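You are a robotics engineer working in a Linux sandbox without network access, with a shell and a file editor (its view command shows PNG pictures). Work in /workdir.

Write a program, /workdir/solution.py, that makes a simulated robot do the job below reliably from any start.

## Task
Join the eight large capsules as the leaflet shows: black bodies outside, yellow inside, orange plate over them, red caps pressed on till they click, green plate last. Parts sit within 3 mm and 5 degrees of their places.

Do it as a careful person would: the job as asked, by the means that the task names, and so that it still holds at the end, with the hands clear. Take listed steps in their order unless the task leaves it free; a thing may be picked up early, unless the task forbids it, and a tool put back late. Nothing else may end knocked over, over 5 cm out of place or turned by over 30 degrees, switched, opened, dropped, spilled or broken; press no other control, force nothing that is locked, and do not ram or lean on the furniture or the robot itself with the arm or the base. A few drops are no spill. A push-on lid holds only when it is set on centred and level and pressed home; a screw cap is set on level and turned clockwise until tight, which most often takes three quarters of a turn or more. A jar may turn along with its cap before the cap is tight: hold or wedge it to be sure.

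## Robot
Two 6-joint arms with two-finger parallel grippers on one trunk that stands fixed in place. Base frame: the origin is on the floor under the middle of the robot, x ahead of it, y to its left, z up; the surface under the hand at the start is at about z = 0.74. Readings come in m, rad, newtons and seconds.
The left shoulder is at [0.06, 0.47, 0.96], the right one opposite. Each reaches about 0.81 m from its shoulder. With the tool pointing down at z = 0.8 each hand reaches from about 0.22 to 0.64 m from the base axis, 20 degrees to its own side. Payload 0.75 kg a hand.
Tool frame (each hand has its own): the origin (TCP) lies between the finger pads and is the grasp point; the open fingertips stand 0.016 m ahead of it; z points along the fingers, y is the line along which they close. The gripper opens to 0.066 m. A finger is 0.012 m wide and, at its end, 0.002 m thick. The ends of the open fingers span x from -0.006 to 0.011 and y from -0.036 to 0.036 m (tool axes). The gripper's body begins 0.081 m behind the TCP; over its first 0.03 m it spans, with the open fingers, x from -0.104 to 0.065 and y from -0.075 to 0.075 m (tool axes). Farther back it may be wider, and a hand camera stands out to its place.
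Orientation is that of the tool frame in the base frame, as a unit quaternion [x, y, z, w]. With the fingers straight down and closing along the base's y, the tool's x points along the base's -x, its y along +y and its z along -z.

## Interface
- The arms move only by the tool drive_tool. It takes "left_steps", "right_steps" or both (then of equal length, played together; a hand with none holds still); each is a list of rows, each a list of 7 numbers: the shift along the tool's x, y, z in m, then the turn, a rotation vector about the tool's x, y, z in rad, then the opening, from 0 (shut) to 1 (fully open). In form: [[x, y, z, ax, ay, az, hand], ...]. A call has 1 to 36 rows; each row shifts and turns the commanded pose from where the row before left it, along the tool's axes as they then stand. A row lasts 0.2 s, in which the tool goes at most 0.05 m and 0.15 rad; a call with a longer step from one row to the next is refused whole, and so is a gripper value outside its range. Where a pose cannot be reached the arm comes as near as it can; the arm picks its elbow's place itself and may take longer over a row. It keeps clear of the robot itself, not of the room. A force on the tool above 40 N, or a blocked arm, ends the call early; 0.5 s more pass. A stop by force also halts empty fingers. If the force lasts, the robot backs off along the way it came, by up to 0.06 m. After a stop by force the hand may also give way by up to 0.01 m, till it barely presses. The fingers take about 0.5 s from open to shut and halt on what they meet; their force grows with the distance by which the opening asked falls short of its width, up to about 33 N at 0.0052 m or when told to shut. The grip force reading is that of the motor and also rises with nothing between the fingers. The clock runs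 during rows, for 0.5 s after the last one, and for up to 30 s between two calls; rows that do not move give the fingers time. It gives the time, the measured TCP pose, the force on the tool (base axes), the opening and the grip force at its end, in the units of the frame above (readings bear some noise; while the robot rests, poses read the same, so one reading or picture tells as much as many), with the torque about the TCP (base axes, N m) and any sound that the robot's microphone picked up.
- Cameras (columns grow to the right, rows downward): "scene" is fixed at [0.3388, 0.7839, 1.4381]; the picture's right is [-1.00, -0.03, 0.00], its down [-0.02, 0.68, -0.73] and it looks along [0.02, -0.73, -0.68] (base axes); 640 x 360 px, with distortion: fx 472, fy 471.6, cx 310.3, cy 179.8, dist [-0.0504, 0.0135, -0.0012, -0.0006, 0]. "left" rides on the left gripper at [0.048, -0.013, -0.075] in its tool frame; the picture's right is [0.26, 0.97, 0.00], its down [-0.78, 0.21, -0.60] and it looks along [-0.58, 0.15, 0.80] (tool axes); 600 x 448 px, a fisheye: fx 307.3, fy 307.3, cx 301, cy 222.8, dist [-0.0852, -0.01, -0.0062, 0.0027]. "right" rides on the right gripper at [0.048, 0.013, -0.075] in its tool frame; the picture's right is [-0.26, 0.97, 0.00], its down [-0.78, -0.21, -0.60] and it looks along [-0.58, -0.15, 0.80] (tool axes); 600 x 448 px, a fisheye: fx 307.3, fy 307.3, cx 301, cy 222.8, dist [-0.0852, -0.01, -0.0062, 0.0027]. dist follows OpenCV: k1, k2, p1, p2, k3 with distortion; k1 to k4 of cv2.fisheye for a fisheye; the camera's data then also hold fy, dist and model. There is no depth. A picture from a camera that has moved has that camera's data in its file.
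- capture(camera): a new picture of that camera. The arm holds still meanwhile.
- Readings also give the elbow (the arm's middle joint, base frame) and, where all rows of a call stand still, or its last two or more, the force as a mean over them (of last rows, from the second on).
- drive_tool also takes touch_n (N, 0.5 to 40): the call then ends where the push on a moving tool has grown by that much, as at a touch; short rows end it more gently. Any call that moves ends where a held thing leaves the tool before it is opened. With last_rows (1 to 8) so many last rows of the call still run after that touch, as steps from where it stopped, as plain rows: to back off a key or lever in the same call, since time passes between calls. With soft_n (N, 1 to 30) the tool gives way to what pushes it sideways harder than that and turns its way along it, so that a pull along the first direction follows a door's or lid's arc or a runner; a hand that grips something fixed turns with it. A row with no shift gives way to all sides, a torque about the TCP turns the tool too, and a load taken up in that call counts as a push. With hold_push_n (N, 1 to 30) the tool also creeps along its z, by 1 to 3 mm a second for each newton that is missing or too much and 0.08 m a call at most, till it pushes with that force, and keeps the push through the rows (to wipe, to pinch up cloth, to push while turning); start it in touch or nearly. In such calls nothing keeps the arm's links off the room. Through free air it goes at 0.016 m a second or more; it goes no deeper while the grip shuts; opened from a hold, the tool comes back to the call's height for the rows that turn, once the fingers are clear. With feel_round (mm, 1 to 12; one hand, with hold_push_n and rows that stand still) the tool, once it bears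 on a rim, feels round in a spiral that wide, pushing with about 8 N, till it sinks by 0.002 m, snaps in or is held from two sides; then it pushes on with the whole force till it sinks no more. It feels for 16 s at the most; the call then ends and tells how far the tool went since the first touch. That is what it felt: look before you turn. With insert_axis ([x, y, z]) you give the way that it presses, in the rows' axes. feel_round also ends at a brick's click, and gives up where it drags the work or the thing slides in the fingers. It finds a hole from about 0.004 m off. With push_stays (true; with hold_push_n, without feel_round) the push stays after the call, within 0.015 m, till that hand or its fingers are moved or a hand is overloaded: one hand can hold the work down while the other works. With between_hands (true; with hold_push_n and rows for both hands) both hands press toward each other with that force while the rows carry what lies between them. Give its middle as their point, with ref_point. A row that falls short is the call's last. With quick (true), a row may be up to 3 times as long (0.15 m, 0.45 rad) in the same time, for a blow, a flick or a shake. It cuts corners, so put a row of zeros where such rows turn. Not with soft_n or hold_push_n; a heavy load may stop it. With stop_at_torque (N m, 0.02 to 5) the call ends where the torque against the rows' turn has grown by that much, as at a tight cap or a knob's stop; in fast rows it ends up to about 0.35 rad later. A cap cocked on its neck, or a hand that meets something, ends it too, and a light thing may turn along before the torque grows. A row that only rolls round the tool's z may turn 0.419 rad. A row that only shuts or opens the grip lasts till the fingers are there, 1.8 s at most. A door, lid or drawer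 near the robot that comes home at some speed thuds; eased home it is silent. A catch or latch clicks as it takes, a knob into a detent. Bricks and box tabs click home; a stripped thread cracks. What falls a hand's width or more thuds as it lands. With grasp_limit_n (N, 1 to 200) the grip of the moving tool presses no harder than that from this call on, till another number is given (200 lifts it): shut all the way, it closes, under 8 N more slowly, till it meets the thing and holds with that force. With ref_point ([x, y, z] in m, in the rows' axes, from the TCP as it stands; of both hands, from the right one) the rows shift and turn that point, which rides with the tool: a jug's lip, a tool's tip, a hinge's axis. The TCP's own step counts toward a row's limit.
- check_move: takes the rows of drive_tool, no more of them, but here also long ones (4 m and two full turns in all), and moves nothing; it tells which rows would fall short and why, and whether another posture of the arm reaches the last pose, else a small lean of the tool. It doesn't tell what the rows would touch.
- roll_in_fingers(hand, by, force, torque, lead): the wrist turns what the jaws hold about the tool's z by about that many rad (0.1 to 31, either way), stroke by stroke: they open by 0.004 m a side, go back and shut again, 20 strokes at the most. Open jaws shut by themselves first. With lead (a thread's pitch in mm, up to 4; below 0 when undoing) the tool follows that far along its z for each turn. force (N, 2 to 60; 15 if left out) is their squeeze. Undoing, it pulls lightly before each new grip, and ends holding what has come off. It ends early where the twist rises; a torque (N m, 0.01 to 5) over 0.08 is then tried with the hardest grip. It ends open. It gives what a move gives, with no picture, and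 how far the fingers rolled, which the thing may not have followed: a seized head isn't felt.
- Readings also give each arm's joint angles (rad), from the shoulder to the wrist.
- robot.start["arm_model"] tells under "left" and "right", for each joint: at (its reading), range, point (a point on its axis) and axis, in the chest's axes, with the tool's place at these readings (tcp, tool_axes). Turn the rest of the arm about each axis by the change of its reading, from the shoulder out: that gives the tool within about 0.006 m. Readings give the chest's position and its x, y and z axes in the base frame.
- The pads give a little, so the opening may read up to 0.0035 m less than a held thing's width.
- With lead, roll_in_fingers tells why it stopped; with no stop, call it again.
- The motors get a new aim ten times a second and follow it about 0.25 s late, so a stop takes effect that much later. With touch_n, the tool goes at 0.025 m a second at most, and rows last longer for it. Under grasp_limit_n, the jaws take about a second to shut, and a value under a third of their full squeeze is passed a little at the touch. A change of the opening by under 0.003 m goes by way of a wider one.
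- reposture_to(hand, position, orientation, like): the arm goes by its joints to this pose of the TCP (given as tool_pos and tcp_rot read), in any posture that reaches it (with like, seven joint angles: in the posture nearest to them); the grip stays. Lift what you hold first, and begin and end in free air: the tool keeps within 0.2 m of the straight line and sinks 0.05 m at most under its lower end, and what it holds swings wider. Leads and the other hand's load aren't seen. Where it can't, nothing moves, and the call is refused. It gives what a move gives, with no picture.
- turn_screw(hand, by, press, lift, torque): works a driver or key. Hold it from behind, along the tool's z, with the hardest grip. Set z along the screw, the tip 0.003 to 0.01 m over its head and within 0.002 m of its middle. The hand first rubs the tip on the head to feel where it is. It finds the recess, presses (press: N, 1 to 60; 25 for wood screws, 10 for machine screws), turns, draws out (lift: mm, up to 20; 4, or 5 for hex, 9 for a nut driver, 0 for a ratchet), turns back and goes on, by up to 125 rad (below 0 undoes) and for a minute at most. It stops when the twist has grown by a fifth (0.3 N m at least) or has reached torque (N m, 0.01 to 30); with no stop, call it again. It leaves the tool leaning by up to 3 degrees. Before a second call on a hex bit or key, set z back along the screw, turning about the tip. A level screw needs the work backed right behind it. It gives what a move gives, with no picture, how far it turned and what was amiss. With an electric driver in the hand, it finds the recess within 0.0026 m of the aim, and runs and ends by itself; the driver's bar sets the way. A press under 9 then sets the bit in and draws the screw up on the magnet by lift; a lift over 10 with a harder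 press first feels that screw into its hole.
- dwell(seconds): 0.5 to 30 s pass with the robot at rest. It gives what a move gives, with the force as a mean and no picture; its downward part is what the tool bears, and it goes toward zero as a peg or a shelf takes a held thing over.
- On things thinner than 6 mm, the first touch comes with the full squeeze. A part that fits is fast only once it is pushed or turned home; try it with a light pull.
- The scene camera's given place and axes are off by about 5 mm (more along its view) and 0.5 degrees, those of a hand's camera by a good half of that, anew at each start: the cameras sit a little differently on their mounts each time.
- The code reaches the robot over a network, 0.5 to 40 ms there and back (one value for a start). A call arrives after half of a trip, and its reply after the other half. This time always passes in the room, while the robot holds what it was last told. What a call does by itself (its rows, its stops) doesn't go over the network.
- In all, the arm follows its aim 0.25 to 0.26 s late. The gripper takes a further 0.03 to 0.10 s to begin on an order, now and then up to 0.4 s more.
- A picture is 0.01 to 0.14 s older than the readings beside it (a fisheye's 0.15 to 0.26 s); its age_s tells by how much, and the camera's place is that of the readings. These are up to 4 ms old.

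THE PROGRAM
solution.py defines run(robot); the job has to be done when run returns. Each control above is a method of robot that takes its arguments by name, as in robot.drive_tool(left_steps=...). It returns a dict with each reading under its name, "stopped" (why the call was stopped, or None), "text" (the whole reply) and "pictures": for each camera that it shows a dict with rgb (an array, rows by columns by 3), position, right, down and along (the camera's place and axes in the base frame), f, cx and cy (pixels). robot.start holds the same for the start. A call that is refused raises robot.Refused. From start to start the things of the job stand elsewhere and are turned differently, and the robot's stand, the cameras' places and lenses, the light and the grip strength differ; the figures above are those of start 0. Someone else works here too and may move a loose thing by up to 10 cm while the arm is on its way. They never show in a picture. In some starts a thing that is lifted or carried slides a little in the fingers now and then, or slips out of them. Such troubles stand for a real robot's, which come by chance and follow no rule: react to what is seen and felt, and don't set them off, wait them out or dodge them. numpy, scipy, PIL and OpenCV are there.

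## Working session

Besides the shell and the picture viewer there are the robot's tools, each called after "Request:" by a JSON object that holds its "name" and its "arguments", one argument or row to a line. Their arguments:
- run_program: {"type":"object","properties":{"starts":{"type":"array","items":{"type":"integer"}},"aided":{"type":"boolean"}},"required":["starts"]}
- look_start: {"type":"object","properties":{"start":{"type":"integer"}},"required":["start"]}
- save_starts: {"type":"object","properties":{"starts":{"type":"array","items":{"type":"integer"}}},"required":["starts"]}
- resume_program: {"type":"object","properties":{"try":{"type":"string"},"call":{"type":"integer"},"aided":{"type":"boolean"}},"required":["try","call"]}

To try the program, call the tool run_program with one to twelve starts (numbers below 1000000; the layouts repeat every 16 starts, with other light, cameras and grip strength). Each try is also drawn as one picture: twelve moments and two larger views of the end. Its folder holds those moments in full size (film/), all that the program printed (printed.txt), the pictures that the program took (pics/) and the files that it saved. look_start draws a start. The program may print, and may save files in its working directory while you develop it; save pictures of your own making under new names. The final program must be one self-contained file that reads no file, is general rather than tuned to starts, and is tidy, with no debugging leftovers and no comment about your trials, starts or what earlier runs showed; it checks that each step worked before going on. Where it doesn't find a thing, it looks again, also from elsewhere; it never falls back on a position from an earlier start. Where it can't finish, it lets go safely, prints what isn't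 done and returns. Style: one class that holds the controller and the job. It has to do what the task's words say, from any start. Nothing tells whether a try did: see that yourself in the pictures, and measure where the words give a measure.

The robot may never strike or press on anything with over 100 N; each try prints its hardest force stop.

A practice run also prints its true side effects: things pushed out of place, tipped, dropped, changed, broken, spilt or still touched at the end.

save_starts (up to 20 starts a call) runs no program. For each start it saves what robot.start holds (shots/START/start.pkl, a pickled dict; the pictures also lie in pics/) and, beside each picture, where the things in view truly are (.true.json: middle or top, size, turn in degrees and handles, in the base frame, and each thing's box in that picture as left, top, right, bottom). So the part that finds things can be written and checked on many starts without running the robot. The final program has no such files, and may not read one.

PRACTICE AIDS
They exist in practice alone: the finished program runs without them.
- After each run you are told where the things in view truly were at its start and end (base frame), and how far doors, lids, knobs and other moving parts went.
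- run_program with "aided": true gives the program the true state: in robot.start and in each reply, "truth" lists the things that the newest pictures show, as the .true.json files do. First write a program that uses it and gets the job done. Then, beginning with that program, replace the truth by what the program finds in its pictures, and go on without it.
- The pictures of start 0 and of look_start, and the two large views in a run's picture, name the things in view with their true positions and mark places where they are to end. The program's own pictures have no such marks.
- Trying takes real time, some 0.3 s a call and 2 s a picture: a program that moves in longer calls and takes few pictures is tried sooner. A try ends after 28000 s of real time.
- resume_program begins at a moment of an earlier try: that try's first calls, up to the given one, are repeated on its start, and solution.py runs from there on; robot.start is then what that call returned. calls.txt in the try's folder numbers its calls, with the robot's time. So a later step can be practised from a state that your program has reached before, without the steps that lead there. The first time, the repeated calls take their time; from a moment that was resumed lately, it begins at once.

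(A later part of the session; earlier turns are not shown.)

```bash
cd /workdir; cat src/e_parts.py src/f_robot.py
```

```text
# ---------------------------------------------------------------------------------------------- finding parts

BOARD_SPOTS = np.array([(x, y, BOARD) for x in np.arange(-0.18, 0.12, 0.01) for y in np.arange(-0.3, 0.3, 0.01)])
BOARD_SPOTS = BOARD_SPOTS[height_at(widened(fixture_heights(), 0.02), BOARD_SPOTS) < BOARD + 0.001]
SOCKETS = np.vstack([np.c_[RACK_HOLES, [BOARD] * 8], np.c_[HOLES, [STEEL_TOP] * 8]]) + BODY.half * UP
TABLE_GRID = np.dstack(np.meshgrid(np.arange(-0.28, 0.3, 0.004), np.arange(-0.58, 0.58, 0.004), 0.766, indexing="ij"))


def ramp(values, middle, width):
    return np.clip((values - middle) / width + 0.5, 0, 1)


def in_view(picture, points):
    ahead = unit(apply(inverse(picture.camera), points))[..., 2] > 0.55
    return ahead & lookup(picture.free, pixels_of(picture, points))


def in_sight(picture, points, heights):
    """Which points show in a picture steeply enough, with nothing of the height map before them."""
    sight = picture.camera[:3, 3] - points
    between = points + sight * np.linspace(0.03, 0.4, 8)[:, None, None]
    return in_view(picture, points) & (unit(sight)[:, 2] > 0.55) & (height_at(heights, between) < between[..., 2]).all(0)


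def board_colour(picture, known):
    """The colour features of the white board, or the known ones where too little of it shows."""
    seen = BOARD_SPOTS[in_view(picture, BOARD_SPOTS)]
    return np.median(lookup(picture.features, pixels_of(picture, seen)), 0) if len(seen) > 60 else known


def colour_maps(picture, white):
    """How much each pixel looks like each kind of thing, given the features of the white board."""
    light, warmth, green = np.moveaxis(picture.features - white.astype(np.float32), -1, 0)
    red_green, green_blue = warmth / 2 - green, warmth / 2 + green
    tests = {"red": [ramp(-green, 0.2, 0.2)],
             "yellow": [ramp(green_blue, 0.54, 0.2), ramp(-red_green, -0.56, 0.12), ramp(red_green, 0.05, 0.1)],
             "black": [ramp(-light, 0.8, 0.4), ramp(-np.abs(red_green - 0.03), -0.22, 0.1),
                       ramp(-np.abs(green_blue - 0.03), -0.25, 0.1)],
             "orange": [ramp(red_green, 0.45, 0.2), ramp(green, -0.1, 0.1), ramp(green_blue, 0.3, 0.2)],
             "green": [ramp(green, 0.16, 0.12), ramp(-red_green, 0.15, 0.1)]}
    tests["hollow"] = tests["red"] + [ramp(white[0] + white[2] - np.log(picture.colour[..., 1] + 15), 1.8, 0.3)]
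    return {kind: np.minimum.reduce(maps) for kind, maps in tests.items()}


def contour(pixels):
    return cv2.convexHull(np.asarray(pixels, np.float32))[:, 0]


def silhouette(picture, frame, points):
    return contour(pixels_of(picture, apply(frame, points)))


def covered(shape, polygons, margin=0):
    """The mask of the pixels in convex polygons and within a margin round them."""
    mask = np.zeros(shape[:2], np.uint8)
    for polygon in polygons:
        polygon = np.rint(polygon.clip(-2000, 2000) * 16).astype(np.int32)
        cv2.fillConvexPoly(mask, polygon, 1, shift=4)
        cv2.polylines(mask, [np.r_[polygon, polygon[:1]]], False, 1, 2 * margin + 1, shift=4)
    return mask > 0


def solid_outline(kind, count=48):
    """The outline of a body or cap against whatever is neither of its colour nor as dark as the fingers."""
    shape = SHAPES[kind]

    def outline(picture, view):
        facing = (unit(inverse(view)[:3, 3] - shape.hull) * shape.normals).sum(1)
        hull = shape.hull[np.isin(shape.hull[:, 2], shape.hull[facing > 0.3, 2])]
        pixels = project(picture, apply(view, hull))
        ring = cv2.convexHull(pixels.astype(np.float32), returnPoints=False)[:, 0]
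        ring = np.r_[ring, ring[0]]
        way = np.r_[0, np.cumsum(np.linalg.norm(np.diff(pixels[ring], axis=0), axis=1))]
        marks = (np.arange(count) + 0.5) / count * way[-1]
        along = np.array([np.interp(marks, way, column) for column in np.c_[hull[ring], pixels[ring]].T]).T
        points, pixels = along[:, :3], along[:, 3:]
        normals = unit((np.roll(pixels, 1, 0) - np.roll(pixels, -1, 0))[:, ::-1] * [1, -1])
        normals *= np.sign((normals * (pixels - pixels.mean(0))).sum())

        def contrast(lines):
            own, dark = sample(picture.maps[kind], lines), sample(picture.maps["black"], lines)
            return own[:, :-4] - np.maximum(own, dark)[:, 4:]
        return SimpleNamespace(points=points, pixels=pixels, normals=normals, contrast=contrast)
    return outline


def part_turn(heading, tilt):
    """A part's axes when its top leans toward the heading."""
    return spin(2, heading) @ spin(1, tilt)


def tilt_of(frame):
    return np.arccos(np.clip(frame[2, 2], -1, 1))


def matched(picture, kind, frame, reach):
    """How much of a part's colour lies where it would show, in discs of its width, and where it fits best.

    Its sides count for little where they are seen at a slant, for there they mirror the table.
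    """
    shape, eye = SHAPES[kind], apply(inverse(frame), picture.camera[:3, 3])
    pixels = pixels_of(picture, apply(frame, shape.hull))
    facing = (unit(eye - shape.hull) * shape.normals).sum(1)
    low = np.floor(pixels.min(0)) - 1
    size = (np.ceil(pixels.max(0)) - low + 2).astype(int)
    if size.max() > 250 or (facing > 0.4).sum() < 3:
        return -1.0, frame

    def tally(name, polygon, price):
        stencil = cv2.resize(covered(3 * size[::-1], [(polygon - low) * 3 + 1]).astype(np.float32), size, interpolation=cv2.INTER_AREA)
        window = np.dstack(np.meshgrid(*(start + np.arange(-reach, length + reach) for start, length in zip(low, size))))
        return cv2.matchTemplate((lookup(picture.maps[name], window) - np.float32(price)) * lookup(picture.free, window), stencil, cv2.TM_CCORR)

    scores = 1.2 * tally(kind, contour(pixels), 0.2) + 0.8 * tally(kind, contour(pixels[facing > 0.4]), 0.95)
    if shape.mouth is not None:
        scores -= tally("hollow", contour(pixels), 0)
        if facing[0] > 0.1:
            scores += 2.5 * tally("hollow", silhouette(picture, frame, shape.mouth), 0.1)
    near = np.maximum(scores - scores.max() + 0.02 * abs(scores.max()) + 1e-3, 0)
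    shift = (np.indices(near.shape)[::-1] * near).sum((1, 2)) / near.sum() - reach
    place = on_level(picture, pixels_of(picture, frame[:3, 3]) + shift, frame[2, 3])[0]
    return scores.max() / (np.pi * (picture.focal[0] * shape.radius / np.linalg.norm(eye)) ** 2), pose(place, frame[:3, :3])


def rest_height(shape, turn):
    return -(shape.hull @ turn[2]).min()


def tilted(shape, spot, tilt):
    """A part's poses, by heading, when it leans on the level where it would stand upright at the spot."""
    turns = part_turn(HEADINGS, tilt)
    return pose(spot + (rest_height(shape, turns[0]) - shape.half) * UP, turns)


def resting(picture, kind, pixel, level, tilt, heading, reach):
    """A part that rests on a level at this tilt and heading, matched near a pixel."""
    turn = part_turn(heading, tilt)
    place = on_level(picture, pixel, level + rest_height(SHAPES[kind], turn))[0]
    score, frame = matched(picture, kind, pose(place, turn), reach)
    return SimpleNamespace(kind=kind, pose=frame, heading=heading, score=score, lead=0.0)


def best_rest(picture, kind, pixel, level, reach):
    """The likeliest of the ways a part may rest, with its lead over the one whose top points elsewhere."""
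    found = []
    for tilt in SHAPES[kind].tilts:
        def rated(heading):
            return resting(picture, kind, pixel, level, tilt, heading, reach)
        options = [rated(heading) for heading in np.arange(12 if 0 < tilt < np.pi else 1) * np.pi / 6]
        first = max(options, key=lambda option: option.score)
        for option in [first] + [other for other in options if np.cos(other.heading - first.heading) < -0.99]:
            for step in (0.26, 0.13, 0.06) if len(options) > 1 else ():
                option = max(option, rated(option.heading - step), rated(option.heading + step), key=lambda one: one.score)
            found.append(option)
    found[0].score += 0.35 * (SHAPES[kind] is BODY)
    best = max(found, key=lambda option: option.score)
    best.lead = best.score - max(other.score for other in found if other.pose[:3, 2] @ best.pose[:3, 2] < 0.6)
    return best


def surround(picture, pixels):
    """Pixels a little outside a patch."""
    spokes = ring_edges([(0, 0)], 0, 1, 0, count=24)[:, :2]
    return pixels[(pixels @ spokes.T).argmax(0)] + 3.5 * spokes


def in_socket(picture, kind, pixel):
    """A body that stands in the hole of a rack or of the base plate that shows nearest to a pixel, or None."""
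    socket = SOCKETS[np.linalg.norm(pixels_of(picture, SOCKETS + BODY.half * UP) - pixel, axis=1).argmin()]
    score, frame = matched(picture, kind, pose(socket), 8)
    if score > 0.6 and np.linalg.norm(frame[:3, 3] - socket) < 0.002:
        return SimpleNamespace(kind=kind, pose=pose(socket), score=score, lead=1.0)
    return None


def sightings(picture, kind, floor, ground):
    """The parts of a kind in a picture; how they rest is told only for those seen closely from above."""
    shape, holes, light = SHAPES[kind], pixels_of(picture, SOCKETS - 0.006 * UP), picture.features[..., 0]
    mask = cv2.morphologyEx((picture.maps[kind] > 0.5).astype(np.uint8), cv2.MORPH_OPEN, np.ones((3, 3)))
    for pixels in patches(mask, 20):
        middle, ring = pixels.mean(0), surround(picture, pixels)
        spot = on_level(picture, middle, BOARD + shape.half)
        sight, level = picture.camera[:3, 3] - spot[0], float(height_at(floor, spot[0]))
        distance = np.linalg.norm(sight)
        size = picture.focal[0] * shape.radius / distance
        if not (1.8 < len(pixels) / size ** 2 < 16 and level > 0 and in_sight(picture, spot + 0.02 * UP, ground)[0]):
            continue
        close = distance < 0.2 and sight[2] > 0.88 * distance and lookup(picture.free, ring).all()
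        hole_gap, reach = np.linalg.norm(holes - middle, axis=1).min() / size, int(size * 1.2) + 1
        seen = in_socket(picture, kind, middle) if shape is BODY and distance < 0.33 and hole_gap < 3 else None
        if not seen:
            blurred = np.percentile(lookup(light, ring), 40) - np.median(lookup(light, pixels)) < 0.42
            if kind == "black" and (hole_gap < 1 or blurred):
                continue
            seen = best_rest(picture, kind, middle, level, reach) if close else resting(picture, kind, middle, level, 0, 0, reach)
        seen.doubt = distance * (0.3 + np.arccos(sight[2] / distance)) + (not close)
        if seen.score > 0.45:
            yield seen


def best_box(evidence):
    """The level pose of the plate-sized box on the table grid that holds the most evidence, and how full it is."""
    best = (-1.0, None)
    for heading in np.arange(36) * np.pi / 36:
        stencil = covered((53, 53), [corners((0, 0), PLATE_HALF, heading)[:, ::-1] / 0.004 + 26]).astype(np.float32)
        sums = cv2.filter2D(evidence, -1, stencil / stencil.sum(), borderType=cv2.BORDER_CONSTANT)
        if sums.max() > best[0]:
            best = sums.max(), pose(TABLE_GRID.reshape(-1, 3)[sums.argmax()], spin(2, heading))
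    return best


# ---------------------------------------------------------------------------------------------- the job

# Spreads of an arm's errors: joint offsets, place of its foot, tool offset, and a part that varies with posture.
ERROR_SPREAD = np.r_[0.015, 0.015, 0.02, 0.04, 0.04, 0.04, 0.012, 0.012, 0.003,
                     [0.001] * 3, [0.004] * 3, [0.0009] * 3, [0.002] * 3]
LOCAL = slice(15, 21)


# Room wanted round the hand, and what a pose costs that has less.
MARGINS = ((0.0, np.inf), (0.002, 2.5), (0.004, 0.7), (0.008, 0.25))
# Places to look at on each arm's side when searching the table.
LOOKOUTS = ((-0.06, 0.08), (-0.06, 0.22), (0.03, 0.15), (0.06, 0.36), (-0.12, 0.38), (-0.16, 0.12), (0.1, 0.04))
# Offsets to try in turn when a thing does not enter its seat.
NUDGES = np.array([(0, 0), (0, 0), (1, 0), (-1, 0), (0, 1), (0, -1), (1.6, 1.6), (-1.6, -1.6), (1.6, -1.6), (-1.6, 1.6)]) * 1.2e-3
SPARE_ATTEMPTS = 24


class CapsuleJob:
    """Controls both arms and does the job. A step that does not work raises RuntimeError and is tried anew."""

    def __init__(self, robot):
        self.robot = robot
        self.reply = robot.start
        self.base = pose()
        self.arms = [self.new_arm(side) for side in ("left", "right")]
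        self.working = None
        self.clicks = 0
        self.random = np.random.default_rng(0)
        self.things = []
        self.seated = {}
        self.unfound = dict.fromkeys(SHAPES, 0)
        self.evidence = {kind: np.zeros(TABLE_GRID.shape[:2], np.float32) for kind in PLATES}
        self.ground = np.full(MAP_SHAPE, PIN_TOP, np.float32)
        self.floor = floor_levels()

    # ------------------------------------------------------------------------------------------ where an arm is

    def new_arm(self, side):
        model, mirror = self.reply["arm_model"][side], self.reply["arm_model"][side]["axis"][0][2]
        arm = SimpleNamespace(side=side, shoulder=np.add(self.reply["chest position"], model["point"][1]),
                              signs=np.array([mirror, 1, 1, mirror, 1, mirror]), opening=1.0, held=None,
                              errors=np.zeros(len(ERROR_SPREAD)), doubt=np.diag(ERROR_SPREAD ** 2),
                              sag=np.array([0, -0.01, 0, 0, 0, 0]), white=np.array([5.35, 0.1, 0.03]), measured=0)
        arm.joints = self.read_joints(arm)
        arm.aim, arm.order = chain(arm.shoulder, arm.joints)[0], arm.joints - arm.sag
        arm.mount = inverse(arm.aim) @ prepare(self.reply["pictures"][side]).camera
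        arm.mount_doubt = np.diag([0.003] * 3 + [0.005] * 3) ** 2
        return arm

    def read_joints(self, arm):
        """The joint readings, refined by the finer reading of the tool's place."""
        joints = np.delete(self.reply[arm.side + "_joint angles"], 2) * arm.signs
        slopes = jacobian(arm.shoulder, joints)[:3]
        miss = self.reply[arm.side + "_tool_pos"] - chain(arm.shoulder, joints)[0][:3, 3]
        return joints + slopes.T @ np.linalg.solve(slopes @ slopes.T + 0.02 * np.eye(3), miss)

    def tool(self, arm, joints=None, errors=None):
        """Where the tool truly is at these joint readings."""
        joints, errors = arm.joints if joints is None else joints, arm.errors if errors is None else errors
        tool = self.base @ chain(arm.shoulder, joints + errors[:6])[0] @ twist(errors[9:15])
        return pose(tool[:3, 3] + errors[6:9] + errors[15:18], turn_of(errors[18:]) @ tool[:3, :3])

    def joints_for(self, arm, tool):
        """The joint readings at which the tool is truly at these poses."""
        errors = arm.errors
        tool = pose(tool[..., :3, 3] - errors[6:9] - errors[15:18], turn_of(-errors[18:]) @ tool[..., :3, :3])
        return solve_joints(arm.shoulder, inverse(self.base) @ tool @ inverse(twist(errors[9:15]))) - errors[:6]

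    def note_joints(self, arm):
        """Takes over the newest readings; what was learnt about the old posture fades."""
        joints = self.read_joints(arm)
        keep = np.ones(len(ERROR_SPREAD))
        keep[LOCAL] = np.exp(-np.linalg.norm(joints - arm.joints) / 0.8)
        arm.joints, arm.errors = joints, arm.errors * keep
        arm.doubt = arm.doubt * np.outer(keep, keep) + np.diag((1 - keep ** 2) * ERROR_SPREAD ** 2)

    def take_picture(self, camera):
        return prepare(self.robot.capture(camera=camera)["pictures"][camera])

    def look(self, arm):
        """A picture of the hand's camera, whose true pose is measured on the fixture's edges."""
        picture = self.take_picture(arm.side)
        camera = picture.camera = self.tool(arm) @ arm.mount
        slopes = np.array([difference(camera, self.tool(arm, errors=arm.errors + step) @ arm.mount) / 1e-5
                           for step in 1e-5 * np.eye(len(arm.errors))]).T
        spread = np.linalg.cholesky(slopes @ arm.doubt @ slopes.T)
        fingers = finger_corners(self.reply[arm.side + "_finger_gap"])
        fingers = covered(picture.free.shape, [silhouette(picture, self.tool(arm), finger) for finger in fingers], 2)
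        picture.free |= covered(fingers.shape, [project(picture, apply(inverse(arm.mount), PAD[None]))], 75) & ~fingers
        bare = self.without(picture, self.things + self.carried(arm))
        found = search(bare, inverse(camera), rim_outline(LANDMARKS), spread, camera[:3, 3])
        if found.score >= 12 and found.share > 0.2:
            measured = inverse(twist(found.step, camera[:3, 3])) @ camera
            gain = arm.doubt @ np.linalg.solve(spread, slopes).T
            for _ in range(3):
                miss = difference(self.tool(arm) @ arm.mount, measured)
                arm.errors = arm.errors + gain @ np.linalg.solve(spread, miss)
            arm.doubt = arm.doubt - gain @ (np.eye(6) - np.linalg.inv(found.information)) @ gain.T
        picture.camera = self.tool(arm) @ arm.mount
        arm.white = board_colour(bare, arm.white)
        picture.maps = colour_maps(picture, arm.white)
        return picture

    @staticmethod
    def without(picture, things):
        """The picture with these things masked off."""
        hidden = covered(picture.free.shape, [silhouette(picture, thing.pose, thing.shape.hull) for thing in things], 2)
        return SimpleNamespace(**{**vars(picture), "free": picture.free & ~hidden})

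    def carried(self, arm):
        """What the hand holds, as a list, with its pose brought up to date."""
        if arm.held:
            arm.held.pose = self.tool(arm) @ arm.in_hand
        return [arm.held] if arm.held else []

    def measure_mount(self, arm, picture):
        """Measures where the camera sits from the fingers in its picture."""
        spread, pivot = np.linalg.cholesky(arm.mount_doubt), arm.mount[:3, 3]
        found = fit(picture, inverse(arm.mount), finger_outline(arm.opening * FULL_GAP), spread, pivot,
                    blurs=(10, 7, 5, 3, 2, 1.2, 0.8, 0.6))
        if found.share > 0.5:
            arm.mount = inverse(twist(found.step, pivot)) @ arm.mount
            arm.mount_doubt = spread @ np.linalg.inv(found.information) @ spread.T

    def place_fixture(self, picture, tilt):
        """Searches the table for the fixture in a picture whose camera may be off by about that tilt."""
        outline = rim_outline(np.vstack([LANDMARKS, PLATES["orange"].edges + np.r_[PLATE_RESTS[0], REST_TOP + 0.003, [0] * 4]]))
        spread, pivot = np.diag([0.03, 0.03, 0.012, tilt, tilt, 0.08]), STEEL_TOP * UP
        guesses = [pose((x, y, 0)) for x in np.arange(0.38, 0.67, 0.07) for y in np.arange(-0.21, 0.22, 0.07)]
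        results = [search(picture, inverse(picture.camera) @ guess, outline, spread, pivot, 1500) for guess in guesses]
        found, guess = max(zip(results, guesses), key=lambda pair: pair[0].score)
        if found.share < 0.22 or found.score < 100:
            return False
        fixture = guess @ twist(found.step, pivot)
        middle = apply(fixture, pivot)
        self.base = inverse(pose(middle * [1, 1, 0], spin(2, np.arctan2(fixture[1, 0], fixture[0, 0]))))
        picture.camera = inverse(fixture) @ picture.camera
        return True
```

```bash
cd /workdir; cat src/g_motion.py src/h_plan.py
```

```text
    # ------------------------------------------------------------------------------------------ moving an arm

    def drive(self, arm, orders, opening=None):
        """Sends the motors' aim through these joint angles, a row each or more; True if nothing stopped it."""
        arm.opening = arm.opening if opening is None else opening
        rows, aims = [], []
        for order in orders:
            goal = chain(arm.shoulder, order + arm.sag)[0]
            step = difference(arm.aim, goal)
            count = int(max(np.linalg.norm(step[:3]) / 0.047, np.linalg.norm(step[3:]) / 0.14)) + 1
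            for left in range(count, 0, -1):
                step = inverse(arm.aim) @ goal
                row = np.round(np.r_[step[:3, 3], vector_of(step[:3, :3])] / left, 4)
                arm.aim = arm.aim @ twist(row)
                rows.append([*row.tolist(), float(arm.opening)])
        arm.order = orders[-1]
        for first in range(0, len(rows), 36):
            self.reply = self.robot.drive_tool(**{arm.side + "_steps": rows[first:first + 36]})
            self.note_joints(arm)
            self.clicks += bool(re.search(r"heard:.*(snap|click)", self.reply["text"]))
            if self.reply["stopped"]:
                arm.aim, arm.order = chain(arm.shoulder, arm.joints)[0], arm.joints - arm.sag
                return False
        return True

    def follow(self, arm, path, opening=None, rest=2, learn=0.5, ease=True):
        """Moves along a path of joint readings; each joint's aim leads by its friction, and eases off at the end."""
        orders, before, lead = [], arm.joints, np.zeros(6)
        for joints in path:
            moving = np.abs(joints - before) > LEAST_TURN
            lead = np.where(moving, np.sign(joints - before) * FRICTION, lead)
            before = np.where(moving, joints, before)
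            orders.append(joints + lead)
        if not self.drive(arm, orders + orders[-1:] * rest + [path[-1]] * ease, opening):
            raise RuntimeError(f"the {arm.side} arm was stopped: {self.reply['stopped']}")
        change = learn * np.clip(path[-1] - arm.joints, -0.02, 0.02)
        arm.sag, arm.order = arm.sag + change, arm.order - change

    def line(self, arm, tool, stride=0.012, **options):
        """Moves the tool straight to a pose."""
        start = self.tool(arm)
        step = difference(start, tool)
        count = int(max(np.linalg.norm(step[:3]), np.linalg.norm(step[3:]) * 0.2) / stride) + 1
        path = self.joints_for(arm, np.array([twist(step * k / count, start[:3, 3]) @ start for k in range(1, count + 1)]))
        if joint_room(path).min() < -0.03:
            raise RuntimeError(f"the {arm.side} arm does not reach there")
        self.follow(arm, path, **options)

    def settle(self, arm, tool, points, within):
        """Corrects the tool's pose till these points of it are within a level distance of where they should be."""
        for slack in np.linspace(1, 2, 9):
            miss = apply(self.tool(arm), points) - apply(tool, points)
            if (np.hypot(*miss[:, :2].T).max() < within * slack and np.abs(miss[:, 2]).max() < 0.0015 * slack
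                    and np.linalg.norm(difference(self.tool(arm), tool)[3:]) < 0.02 * slack):
                return
            self.line(arm, tool)

    def above(self, arm, tool):
        """The pose over a tool pose from which the arm can travel."""
        wanted = np.clip(0.012 - clearance(self.skyline(), tool, self.carried_points(arm)), 0, 0.08)
        tools = shifted(tool, np.linspace(wanted, 0, 9)[:, None] * UP)
        return tools[np.argmax(joint_room(self.joints_for(arm, tools)) > -0.02)]

    def rise(self, arm):
        self.line(arm, self.above(arm, self.tool(arm)))

    def travel(self, arm, tool, gap=None):
        """Swings the arm by its joints to a pose in free air, lifting it over whatever is in the way."""
        start, goal = arm.joints, self.joints_for(arm, tool)
        if joint_room(goal) < -0.03:
            raise RuntimeError(f"the {arm.side} arm does not reach there")
        heights, points = self.skyline(), self.carried_points(arm)
        count = int(np.abs((goal - start) / [0.07, 0.07, 0.08, 0.11, 0.1, 0.13]).max()) + 3
        share = np.arange(1, count + 1)[:, None] / count
        ends = clearance(heights, np.array([self.tool(arm), tool]), points)
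        wanted = np.minimum(0.018, np.minimum(ends[0] + share * 0.1, ends[1] + (1 - share) * 0.1))[:, 0] - 0.001
        for lift in np.arange(0, 0.6, 0.03):
            path = start + (goal - start) * share - lift * np.sqrt(np.sin(np.pi * share).clip(0)) * np.eye(6)[1]
            if (clearance(heights, np.array([self.tool(arm, joints) for joints in path]), points) >= wanted).all():
                break
        else:
            raise RuntimeError(f"the {arm.side} arm has no free way")
        opening = None if gap is None else gap / FULL_GAP
        self.follow(arm, np.vstack([path[:-1], path[-2] * 0.3 + goal * 0.7, goal]), opening, learn=0.3)

    def grip(self, arm, gap, rest=1):
        """Sets the fingers' gap with the arm at rest."""
        self.drive(arm, [arm.order] * rest, min(gap / FULL_GAP, 1))

    def park(self, arm):
        self.travel(arm, self.tool(arm, np.array([0.8 * np.sign(arm.shoulder[1]), -0.48, 2.24, 0, 1.4, 0])))

    def use(self, arm):
        """Only one arm is over the table at a time."""
        if self.working not in (None, arm.side):
            self.park(next(other for other in self.arms if other is not arm))
        self.working = arm.side

    # ------------------------------------------------------------------------------------------ planning

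    def surroundings(self):
        """The fixture, and room left for the leaflet behind it, the things beside it and the robot's stand."""
        heights = fixture_heights()
        x, y = np.indices(MAP_SHAPE) * MAP_CELL + MAP_CORNER[:, None, None]
        heights = np.where((x > 0.197) & (np.abs(y) < 0.27), np.minimum(TABLE + 1.8 * (x - 0.158), 0.97), heights)
        heights = np.where(np.abs(y) > 0.59, 0.85, heights).astype(np.float32)
        raise_area(heights, apply(self.base, np.c_[corners((0, 0), np.array([0.195, 0.7])), np.zeros(4)]), 0.84)
        for arm in self.arms:
            raise_disc(heights, apply(self.base, arm.shoulder), 0.09, 1.02)
        return heights

    def heights(self, without=None):
        """The height map of all that stands about, but for what a hand is about to take."""
        heights = self.ground.copy()
        for thing in self.things:
            if thing is not without:
                points = apply(thing.pose, thing.shape.hull)
                raise_area(heights, points, points[:, 2].max())
        return heights

    def skyline(self):
        """The heights to keep above when travelling; a loose part may have come to stand anywhere."""
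        return widened(np.maximum(self.heights(), TALLEST), 0.016)

    def carried_points(self, arm):
        points = hand_points(arm.opening * FULL_GAP)
        return np.vstack([points, apply(arm.in_hand, arm.held.shape.hull[::3])]) if arm.held else points

    def margins(self, without=None, built=False):
        """Height maps widened by each margin, as things stand or with the fixture fully built up."""
        heights = self.heights(without)
        if built:
            raise_area(heights, corners((0, 0), PLATE_HALF - 0.002), BUILT_TOP)
        return [(widened(heights, margin), price) for margin, price in MARGINS]

    def pose_costs(self, arm, tools, margins, gap):
        """How awkward each tool pose is for an arm that comes down to it; infinite where it cannot be."""
        costs = np.full(tools.shape[:-2], np.inf)
        able = (tools[..., 2, 2] < -0.35) & (np.abs(tools[..., 2, 1]) < 0.35)
        able[able] = joint_room(self.joints_for(arm, shifted(tools[able], HOVER * UP))) > 0
        able[able] = joint_room(self.joints_for(arm, tools[able])) > 0.02
        tools, joints = tools[able], self.joints_for(arm, tools[able])
        slant = np.arccos(np.clip(tools[:, 2, :3] @ unit(arm.mount[:3, 3] - PAD), -1, 1))
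        cost = (2 * np.maximum(0.95 - joints[:, 2], 0) + 2 * np.maximum(0.6 - joints[:, 4], 0) + 0.15 * joints[:, 3] ** 2
                + 2 * np.maximum(0.15 - joint_room(joints), 0) + np.minimum(1.5 * slant ** 2, 0.4 + 0.2 * slant))
        placed = apply(tools.astype(np.float32), hand_points(gap))
        at = cells(placed) @ [MAP_SHAPE[1], 1]
        for heights, price in margins:
            cost[(placed[..., 2] - heights.ravel()[at]).min(1, initial=1) < 0.0005] += price
        costs[able] = cost
        return costs

    def grip_costs(self, shape, way, poses, margins, gap):
        """Costs by arm, pose and grip of having a thing in the hand at these poses."""
        tools = poses[:, None] @ inverse(way.grips)
        if len(shape.spins) > 2:
            tools[np.abs(tools[..., 2, 1]) > 0.02] = pose()
        return np.array([self.pose_costs(arm, tools, margins, gap) + way.costs for arm in self.arms])

    def pick_costs(self, thing, way, margins):
        return self.grip_costs(thing.shape, way, thing.pose @ pose(turn=thing.shape.spins), margins, way.gap)

    def free_spots(self, thing):
        """Bare, level spots for a thing's middle: some between the arms, and some near it and easy to reach."""
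        spots, room = TABLE_GRID[::3, ::3].reshape(-1, 3).copy(), widened(self.heights(thing), 0.024)
        spots[:, 2] = height_at(self.floor, spots)
        flat = (height_at(room, spots) <= spots[:, 2]) & (-height_at(widened(-self.floor, 0.028), spots) >= spots[:, 2])
        spots = spots[flat & (spots[:, 2] < BOARD + 0.001)] + thing.shape.half * UP
        spans = np.array([np.linalg.norm((spots - apply(self.base, arm.shoulder))[:, :2], axis=1) for arm in self.arms])
        way = np.linalg.norm(spots - thing.pose[:3, 3], axis=1)
        return [(spot, 0) for rank in (spans.max(0) + 0.05 * way, np.abs(spans.min(0) - 0.48) + 0.4 * way)
                for spot in spread_out(spots[np.argsort(rank)], 0.05, 5)]

    def stations(self, thing):
        """Places where a thing can be put down for a new grip, each with the depth that guides it there."""
        shape, heights = thing.shape, self.heights(thing)
        if shape is CAP:
            return self.free_spots(thing)
        if shape is BODY:
            free = height_at(widened(heights, 0.008), RACK_HOLES) < RACK_TOP + 0.001
            return [(socket, RACK_TOP - BOARD) for socket in SOCKETS[:len(RACK_HOLES)][free]]
        return [(spot + shape.half * UP, 0) for spot in np.c_[PLATE_RESTS, [REST_TOP] * 2]
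                if height_at(heights, shape.hull * 1.1 + spot).max() < REST_TOP + 0.001]

    def cheapest(self, thing, way, picks, puts, places, extras, depth, final=False):
        """The move with the arm and grip for which taking a thing and putting it at one of the places costs least."""
        totals = picks.min(1) + (puts + np.reshape(extras, (-1, 1))).min(1) + [[0.3 * (arm.side != self.working)] for arm in self.arms]
        side, grip = np.unravel_index(totals.argmin(), totals.shape)
        return SimpleNamespace(cost=totals.min(), arm=self.arms[side], way=way, grip=way.grips[grip], places=places, extras=extras,
                               start=thing.pose @ pose(turn=thing.shape.spins[picks[side, :, grip].argmin()]), depth=depth, final=final)

    def detours(self, thing, way, picks, ends):
        """The moves that put a thing down at a station, each with the cost of going on from there.

        A lying cap is stood up there, perhaps with a lean that it loses by itself, or else laid on its side first.
        """
        shape, margins, usual = thing.shape, self.margins(thing, built=thing.kind in PARTS), thing.shape.ways[0]
        for spot, depth in self.stations(thing):
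            places = pose(spot, shape.spins)
            upright = self.grip_costs(shape, usual, places, margins, usual.gap)
            onward = 1.5 + (upright.min(1) + ends).min()
            options = [(places, onward)]
            if shape is CAP and tilt_of(thing.pose) > 1:
                options = [(tilted(shape, spot, lean), min(onward, 9) + 2 * abs(lean)) for lean in (-0.26, -0.13, 0, 0.13, 0.26)]
                places = np.vstack([tilted(shape, spot, tilt) for tilt in (CAP.tilts[1], -CAP.tilts[1])])
                leaning = np.minimum(np.roll(upright, 2, 2), np.roll(upright, -2, 2)).min(1)[:, None]
                flips = (self.grip_costs(shape, way, places, margins, way.gap) + leaning).min((0, 2)).reshape(2, -1)
                flips = np.minimum(flips, np.roll(flips[::-1], len(HEADINGS) // 2, 1)).ravel()
                options.append((places, min(onward, 9) + 1.5 + np.minimum(flips, 12)))
            for places, extras in options:
                yield self.cheapest(thing, way, picks, self.grip_costs(shape, way, places, margins, way.gap), places, extras, depth)

    def route(self, thing, seat, depth, straight=True):
        """The next move that brings a thing to its seat, straight if that is allowed and easy, else by a station."""
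        shape, margins, seats, moves = thing.shape, self.margins(thing), pose(seat, thing.shape.spins), []
        puts = self.grip_costs(shape, shape.ways[0], seats, margins, shape.ways[0].release)
        for way in shape.ways:
            picks = self.pick_costs(thing, way, margins)
            if straight and way is shape.ways[0]:
                moves.append(self.cheapest(thing, way, picks, puts, seats, 0.0, depth, final=True))
            if all(move.cost > 3 for move in moves) and np.isfinite(picks).any():
                moves += self.detours(thing, way, picks, puts.min(1))
        if not any(np.isfinite(move.cost) for move in moves):
            raise RuntimeError(f"there is no way to take the {thing.kind} part")
        return min(moves, key=lambda move: move.cost)

    def gets_hemmed_in(self, thing):
        """Whether a loose part will be much harder to take once the fixture is built up."""
        now, later = (self.pick_costs(thing, thing.shape.ways[0], self.margins(thing, built)).min() for built in (False, True))
        return later > now + 2

    def vantage(self, arm, target, distance, variety=0.0):
        """A tool pose, near the present one, from which the arm's camera looks down on a place."""
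        turns = hand_turn(HEADINGS[:, None], np.linspace(-0.8, 0.5, 27)).reshape(-1, 3, 3)
        turns, sights = np.tile(turns, (2, 1, 1)), unit(np.repeat([(-0.33, 0, 0.94), (-0.05, 0, 1)], len(turns), 0))
        rays = (turns @ sights[..., None])[..., 0]
        tools = pose(target - turns @ arm.mount[:3, 3] - distance * rays, turns)
        joints = self.joints_for(arm, tools)
        costs = (8 * (1 + rays[:, 2]) + 0.08 * np.abs(joints - arm.joints).sum(1) + 0.2 * joints[:, 3] ** 2 + 0.7 * sights[:, 0]
                 + variety * np.cos(np.arctan2(turns[:, 1, 1], turns[:, 0, 1]) - self.random.uniform(0, 2 * np.pi)))
        costs[~(joint_room(joints) > 0.05)] = np.inf
        heights, points = self.skyline(), hand_points(FULL_GAP)
        for index in np.argsort(costs)[:np.isfinite(costs).sum()]:
            if clearance(heights, tools[index], points) > 0.01:
                return tools[index]
        raise RuntimeError(f"the {arm.side} camera cannot get over that place")
```

```bash
cd /workdir; cat src/i_find.py src/j_handle.py src/k_job.py
```

```text
    # ------------------------------------------------------------------------------------------ finding things

    def add_thing(self, kind, frame, doubt, lead=0.0):
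        self.things.append(SimpleNamespace(kind=kind, shape=SHAPES[kind], pose=frame, doubt=doubt, lead=lead, tries=0, seated=False))

    def forget(self, thing):
        self.things = [other for other in self.things if other is not thing]

    def loose(self, kind):
        return [thing for thing in self.things if thing.kind == kind and not thing.seated]

    def steps_left(self):
        return [k for k in range(len(STEPS)) if k not in self.seated]

    def needed(self, kind):
        return sum(STEPS[k][0] == kind for k in self.steps_left())

    def missing(self, kind):
        return self.needed(kind) - len(self.loose(kind))

    def observe(self, picture):
        """Brings what is known of the loose things up to date with a picture."""
        floor = self.floor.copy()
        for kind in filter(self.needed, PLATES):
            self.note_plate(picture, kind)
        for plate in (thing for thing in self.things if thing.kind in PLATES):
            top = np.zeros_like(floor)
            raise_area(top, apply(plate.pose, plate.shape.hull), 1)
            floor[top > 0] = (plate.seated or plate.doubt < 1) * (plate.pose[2, 3] + plate.shape.half)
        for kind in filter(self.needed, PARTS):
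            self.note_parts(picture, kind, floor)

    def note_plate(self, picture, kind):
        """Gathers a plate's colour on a grid over the table; its rough pose comes from that unless it is known better."""
        points, evidence = TABLE_GRID.reshape(-1, 3), self.evidence[kind].reshape(-1)
        seen = in_sight(picture, points, self.ground)
        if kind == "green":
            seen &= (np.abs(points[:, :2]) > STEEL_HALF).any(1)
        evidence[seen] += 0.6 * (lookup(picture.maps[kind], pixels_of(picture, points[seen])) - 0.3 - evidence[seen])
        fullness, rough = best_box(self.evidence[kind])
        if fullness < 0.1:
            return
        if not self.loose(kind):
            self.add_thing(kind, rough, 2.0)
        plate = self.loose(kind)[0]
        if plate.doubt > 1 or np.linalg.norm((plate.pose - rough)[:2, 3]) > 0.025:
            plate.pose, plate.doubt = rough, 2.0

    def note_parts(self, picture, kind, floor):
        def apart(thing):
            return np.linalg.norm((thing.pose - seen.pose)[:2, 3])

        missed = self.loose(kind)
        for seen in list(sightings(picture, kind, floor, self.ground)):
            known = min((thing for thing in self.things if thing.kind == kind), key=apart, default=None)
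            if known and apart(known) < 0.022 and any(known is thing for thing in missed):
                missed = [thing for thing in missed if thing is not known]
                if seen.doubt < 1.3 * known.doubt or apart(known) > 0.016:
                    known.pose, known.doubt, known.lead = seen.pose, seen.doubt, seen.lead
            elif not known or apart(known) > 0.014:
                self.add_thing(kind, seen.pose, seen.doubt, seen.lead)
        for thing in missed:
            points = apply(thing.pose, thing.shape.hull * 0.8)
            sight = picture.camera[:3, 3] - thing.pose[:3, 3]
            if (np.linalg.norm(sight) < 0.35 and unit(sight)[2] > 0.8 and in_sight(picture, points, self.ground).all()
                    and lookup(picture.maps[kind], pixels_of(picture, points)).mean() < 0.1):
                self.forget(thing)

    def view(self, arm, target, distance, variety=0.0, gap=FULL_GAP):
        """Takes an empty hand's camera over a place, and notes what it sees."""
        self.use(arm)
        self.travel(arm, self.vantage(arm, target, distance, variety), gap)
        if not arm.measured >= 3:
            self.measure_mount(arm, self.take_picture(arm.side))
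            arm.measured += 1
        picture = self.look(arm)
        self.observe(picture)
        return picture

    def nearest_arm(self, place):
        def span(arm):
            return np.linalg.norm((place - apply(self.base, arm.shoulder))[:2])
        return min(self.arms, key=lambda arm: 0 if arm.side == self.working and span(arm) < 0.66 else span(arm))

    def overview(self, arm, y):
        """A picture from high above the table, for which the fixture's place need not be known."""
        self.use(arm)
        self.travel(arm, self.vantage(arm, np.array([0.48, y, BOARD]), 0.36), FULL_GAP)
        return self.take_picture(arm.side)

    def begin(self):
        """Finds the fixture, with the fixed camera or else with those of the hands, and then the loose things."""
        for arm in self.arms:
            self.park(arm)
        picture = self.take_picture("scene")
        seen = self.place_fixture(picture, 0.008)
        if not seen and not any(self.place_fixture(self.overview(arm, y), 0.04) for arm in self.arms for y in (0, 0.1, -0.1)):
            raise RuntimeError("the fixture is not in sight")
        self.ground = self.surroundings()
        if seen:
            picture.maps = colour_maps(picture, board_colour(picture, self.arms[0].white))
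            self.observe(picture)
        for arm, place in self.lookouts():
            self.view(arm, place, 0.27, gap=FULL_GAP / (1 + (arm.measured == 1)))

    def lookouts(self):
        """Places all over the table, each with the arm that looks at it."""
        return [(arm, np.array([x, y * np.sign(arm.shoulder[1]), BOARD]))
                for arm in sorted(self.arms, key=lambda arm: (arm.side != self.working, arm.side == "left")) for x, y in LOOKOUTS]

    def search_for(self, kind):
        """Looks at the plates and then over the table, from new angles, till one more thing of a kind is known."""
        count = len(self.loose(kind))
        for plate in (plate for other in PLATES if kind in PARTS for plate in self.loose(other)):
            self.attempt(self.inspect, plate)
        for arm, place in self.lookouts():
            if len(self.loose(kind)) <= count:
                self.attempt(self.view, arm, place + np.r_[self.random.normal(0, 0.02, 2), 0], self.random.uniform(0.2, 0.28), 0.5)
        self.unfound[kind] = self.missing(kind)

    def fit_plate(self, picture, plate, spreads):
        """Fits a plate's pose to its edges in a picture; True if enough of them show."""
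        others = [thing for thing in self.things if thing is not plate and not thing.seated]
        found = search(self.without(picture, others), inverse(picture.camera) @ plate.pose, rim_outline(plate.shape.edges), np.diag(spreads))
        if found.score > 20 and found.share > 0.2:
            plate.pose = plate.pose @ twist(found.step)
            return True
        return False

    def inspect(self, thing):
        """Looks at a thing closely from above to learn just how it rests."""
        arm = self.nearest_arm(thing.pose[:3, 3])
        for variety, nearness in ((0, 1.0), (0.5, 1.12), (0.5, 0.95), (1, 1.2)):
            if thing.kind in PARTS:
                thing.doubt = 9.0
                self.view(arm, thing.pose[:3, 3], nearness * 0.15, variety)
                if thing.doubt < 1 and thing.lead > 0.04:
                    return
                if not any(other is thing for other in self.things):
                    break
                continue
            picture = self.view(arm, thing.pose[:3, 3], nearness * 0.22, variety)
            if self.fit_plate(picture, thing, [0.008, 0.01, 0.012, 0.12, 0.12, 0.08]):
                self.fit_plate(picture, thing, [0.002, 0.002, 0.006, 0.05, 0.05, 0.02])
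                thing.doubt = 0.5
                self.observe(picture)
                return
            thing.doubt = 9.0
        self.forget(thing)
        raise RuntimeError(f"the {thing.kind} part is not where it was seen")

    def confirm(self, arm, thing):
        """Checks from near by that a thing is still at its place, and corrects that place."""
        picture = self.look(arm)
        if thing.kind in PLATES:
            there = self.fit_plate(picture, thing, [0.002, 0.002, 0.002, 0.015, 0.015, 0.015])
        else:
            sight = picture.camera[:3, 3] - thing.pose[:3, 3]
            score, frame = matched(picture, thing.kind, thing.pose, int(picture.focal[0] * 0.006 / np.linalg.norm(sight)))
            there = score > 0.4
            if there and unit(sight)[2] > 0.75:
                thing.pose = frame
        if not there:
            thing.doubt = 9.0
            self.observe(picture)
            raise RuntimeError(f"the {thing.kind} part has moved")

    # ------------------------------------------------------------------------------------------ handling

    def pick(self, thing, move):
        arm, shape, way = move.arm, thing.shape, move.way
        thing.pose = move.start
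        self.use(arm)
        self.travel(arm, self.above(arm, thing.pose @ inverse(move.grip)), way.gap)
        self.confirm(arm, thing)
        if thing.kind in PLATES:
            self.line(arm, shifted(thing.pose, (0.008 + 2 * shape.half) * UP) @ inverse(move.grip))
            self.settle(arm, shifted(thing.pose, (0.008 + 2 * shape.half) * UP) @ inverse(move.grip), PAD[None], 0.001)
        self.line(arm, thing.pose @ inverse(move.grip))
        self.confirm(arm, thing)
        self.settle(arm, thing.pose @ inverse(move.grip), PAD[None], 0.001)
        self.grip(arm, way.width + 0.004)
        self.grip(arm, 0, 3)
        if abs(self.reply[arm.side + "_finger_gap"] - way.width + 0.001) > 0.004:
            raise RuntimeError(f"the fingers did not take the {thing.kind} part properly")
        self.forget(thing)
        self.evidence.get(thing.kind, np.zeros(0)).fill(0)
        arm.held, arm.way, arm.in_hand = thing, way, inverse(self.tool(arm)) @ thing.pose
        arm.in_hand[1, 3] = move.grip[1, 3]
        self.rise(arm)

    def check_grip(self, arm):
        """Makes sure that the fingers are as far apart as the held thing is wide."""
        thing, gap = arm.held, self.reply[arm.side + "_finger_gap"]
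        if gap < arm.way.width - 0.005:
            arm.held = None
            raise RuntimeError(f"the {thing.kind} part is not in the {arm.side} hand")

    def measure_hold(self, arm):
        """Measures anew how the held thing sits between the fingers."""
        self.check_grip(arm)
        picture = self.look(arm)
        thing = self.carried(arm)[0]
        if thing.kind in PLATES:
            self.fit_plate(picture, thing, [0.001, 0.003, 0.003, 0.05, 0.02, 0.02])
        else:
            spread = np.diag([0.0025, 0.0004, 0.0015, 0.01, 0.03, 0.001])
            found = fit(picture, inverse(picture.camera) @ thing.pose, solid_outline(thing.kind), spread, blurs=(6, 4, 2, 1.2, 0.8, 0.6))
            if found.share > 0.15:
                thing.pose = thing.pose @ twist(found.step)
        arm.in_hand = inverse(self.tool(arm)) @ thing.pose

    def lower(self, arm, place, beyond):
        """Lowers the held thing to its place, or that far beyond, till it clicks or bears on something.

        Gives the height that is left.
        """
        def height():
            return self.carried(arm)[0].pose[2, 3] - place[2, 3]

        clicks, aim = self.clicks, height()
        while aim > -beyond and self.clicks == clicks:
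            aim = max(aim - (0.004 if aim > 0.004 else 0.002), -beyond)
            self.line(arm, shifted(place, aim * UP) @ inverse(arm.in_hand), stride=0.004, learn=0, ease=False)
            self.check_grip(arm)
            push = self.reply[arm.side + "_wrist_force"][2]
            if push > (20 if aim < 0 else 9) or height() - max(aim, 0) > 0.009:
                break
        return height()

    def put(self, arm, move):
        """Sets the held thing down at the best of the move's places and lets go; a cap on its seat has to click."""
        self.measure_hold(arm)
        thing, shape = arm.held, arm.held.shape
        costs = self.pose_costs(arm, move.places @ inverse(arm.in_hand), self.margins(), arm.way.release) + move.extras
        if not np.isfinite(costs.min()):
            raise RuntimeError(f"the {thing.kind} part sits badly in the hand")
        place, pressed, clicks = move.places[costs.argmin()], move.final and shape is CAP, self.clicks
        self.travel(arm, self.above(arm, place @ inverse(arm.in_hand)))
        for nudge in NUDGES:
            entry = shifted(place, np.r_[nudge, move.depth + 0.005])
            self.measure_hold(arm)
            self.line(arm, entry @ inverse(arm.in_hand))
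            self.measure_hold(arm)
            self.settle(arm, entry @ inverse(arm.in_hand), apply(arm.in_hand, shape.tips), 0.0006 if move.depth else 0.002)
            left = self.lower(arm, shifted(place, np.r_[nudge, 0]), 0.01 if pressed else 0)
            if self.clicks > clicks if pressed else left < max(0.5 * move.depth, 0.004):
                break
            self.line(arm, shifted(self.tool(arm), max(move.depth + 0.005 - left, 0.003) * UP))
        else:
            raise RuntimeError(f"the {thing.kind} part does not go into its place")
        self.let_go(arm, place)

    def let_go(self, arm, place):
        thing = arm.held
        self.drive(arm, [arm.joints])
        self.grip(arm, arm.way.release, 3)
        arm.held, thing.pose, thing.doubt = None, place, 0.9
        self.things.append(thing)
        self.rise(arm)

    def set_aside(self, arm):
        """Puts what the hand holds down at a station."""
        stations = self.stations(arm.held)
        if not stations:
            raise RuntimeError(f"there is no free place for the {arm.held.kind} part")
        places = np.vstack([pose(spot, arm.held.shape.spins) for spot, _ in stations])
        self.put(arm, SimpleNamespace(places=places, extras=0.0, depth=stations[0][1], final=False))

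    def set_down(self, arm):
        """Lets go of the held thing just as it is, low over the free spot that is easiest to reach."""
        spots = np.array([spot for spot, _ in self.free_spots(arm.held)] + [self.carried(arm)[0].pose[:3, 3]])
        tools = pose(spots, spin(2, HEADINGS)[:, None] @ arm.held.pose[:3, :3]).reshape(-1, 4, 4) @ inverse(arm.in_hand)
        tools = shifted(tools, (0.002 - clearance(widened(self.heights(), 0.002), tools, self.carried_points(arm)))[:, None] * UP)
        costs = tools[:, 2, 3] + np.maximum(0.1 - joint_room(self.joints_for(arm, tools)), 0)
        self.travel(arm, self.above(arm, tools[costs.argmin()]))
        self.line(arm, tools[costs.argmin()])
        self.let_go(arm, self.carried(arm)[0].pose)

    def recover(self):
        """Empties the working hand and takes it up into free air."""
        for arm in (arm for arm in self.arms if arm.side == self.working):
            if arm.held:
                self.attempt(self.check_grip, arm)
            if not arm.held and arm.opening == 0:
                self.attempt(self.grip, arm, self.reply[arm.side + "_finger_gap"] + 0.01, 3)
            any(self.attempt(self.rise, arm) for _ in range(2))
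            for way_out in (self.set_aside, self.set_down, lambda arm: self.let_go(arm, self.carried(arm)[0].pose)):
                if arm.held and not self.attempt(way_out, arm):
                    self.attempt(self.rise, arm)

    # ------------------------------------------------------------------------------------------ the steps

    def is_seated(self, picture, thing, seat):
        """Whether a picture shows a thing at its seat."""
        if thing.kind in PLATES:
            seen = self.fit_plate(picture, thing, [0.001, 0.001, 0.008, 0.04, 0.04, 0.01])
            ends = apply(thing.pose, thing.shape.tips + thing.shape.half * UP) - seat
            return seen and np.abs(ends[:, 2]).max() < 0.0025 and np.linalg.norm(ends.mean(0)) < 0.003
        score, frame = matched(picture, thing.kind, pose(seat), 8)
        return score > 0.4 and np.linalg.norm(frame[:3, 3] - seat) < 0.003

    def unseated(self, steps, picture=None):
        """Those of these steps whose thing shows at its seat neither in the picture nor in further views."""
        for variety in (0, 0, 1, 1, 1)[picture is None:]:
            if steps:
                middle = np.mean([STEPS[k][1] for k in steps], 0)
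                picture = picture or self.view(self.nearest_arm(middle), middle, 0.18, variety)
                steps, picture = [k for k in steps if not self.is_seated(picture, self.seated[k], STEPS[k][1])], None
        return steps

    def check_seats(self, steps, picture=None):
        """Looks at what these steps have seated; a step whose thing is not there is to do again."""
        for k in self.unseated(steps, picture):
            self.seated.pop(k).seated = False
        if any(k not in self.seated for k in steps):
            raise RuntimeError("a part is not in its seat")

    def next_thing(self, kind, seat):
        """The loose thing to take for a seat; one that has gone missing is searched for first."""
        if self.missing(kind) > self.unfound[kind] or all(thing.tries > 2 for thing in self.loose(kind)):
            self.search_for(kind)
        if not self.loose(kind):
            raise RuntimeError(f"no loose {kind} part is in sight")
        return min(self.loose(kind), key=lambda thing: thing.tries + np.linalg.norm(thing.pose[:3, 3] - seat))

    def do_step(self, index):
        """Brings one thing to its seat, by as many moves as that takes."""
        kind, seat, depth = STEPS[index]
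        if kind in PLATES:
            self.check_seats([k for k in self.seated if STEPS[k][0] in COVERED[kind]])
        thing = self.next_thing(kind, seat)
        thing.tries += 1
        for _ in range(6):
            self.inspect(thing)
            move = self.route(thing, seat, depth)
            self.pick(thing, move)
            self.put(move.arm, move)
            if move.final:
                self.seated[index], thing.seated = thing, True
                self.check_seats([index], self.look(move.arm))
                return
        raise RuntimeError(f"the {kind} part gets no nearer to its seat")

    def bring_out(self, thing):
        """Moves a part that would get hemmed in to a station, and has it taken first of its kind."""
        thing.tries = -1
        self.inspect(thing)
        move = self.route(thing, *next(step[1:] for step in STEPS if step[0] == thing.kind), straight=False)
        self.pick(thing, move)
        self.put(move.arm, move)

    def attempt(self, action, *arguments):
        """Whether an action worked."""
        try:
            action(*arguments)
        except (RuntimeError, self.robot.Refused) as trouble:
            print("setback:", trouble)
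            return False
        return True

    def run(self):
        if any(self.attempt(self.begin) for _ in range(3)):
            for thing in [thing for thing in self.things if thing.kind in PARTS and self.gets_hemmed_in(thing)]:
                if not self.attempt(self.bring_out, thing):
                    self.recover()
            for _ in range(len(STEPS) + SPARE_ATTEMPTS):
                if self.steps_left() and not self.attempt(self.do_step, self.steps_left()[0]):
                    self.recover()
        for arm in self.arms:
            self.attempt(self.park, arm)
        left = [f"step {k + 1} ({STEPS[k][0]})" for k in self.steps_left()]
        print("not done: " + ", ".join(left) if left else "done")


def run(robot):
    CapsuleJob(robot).run()
```

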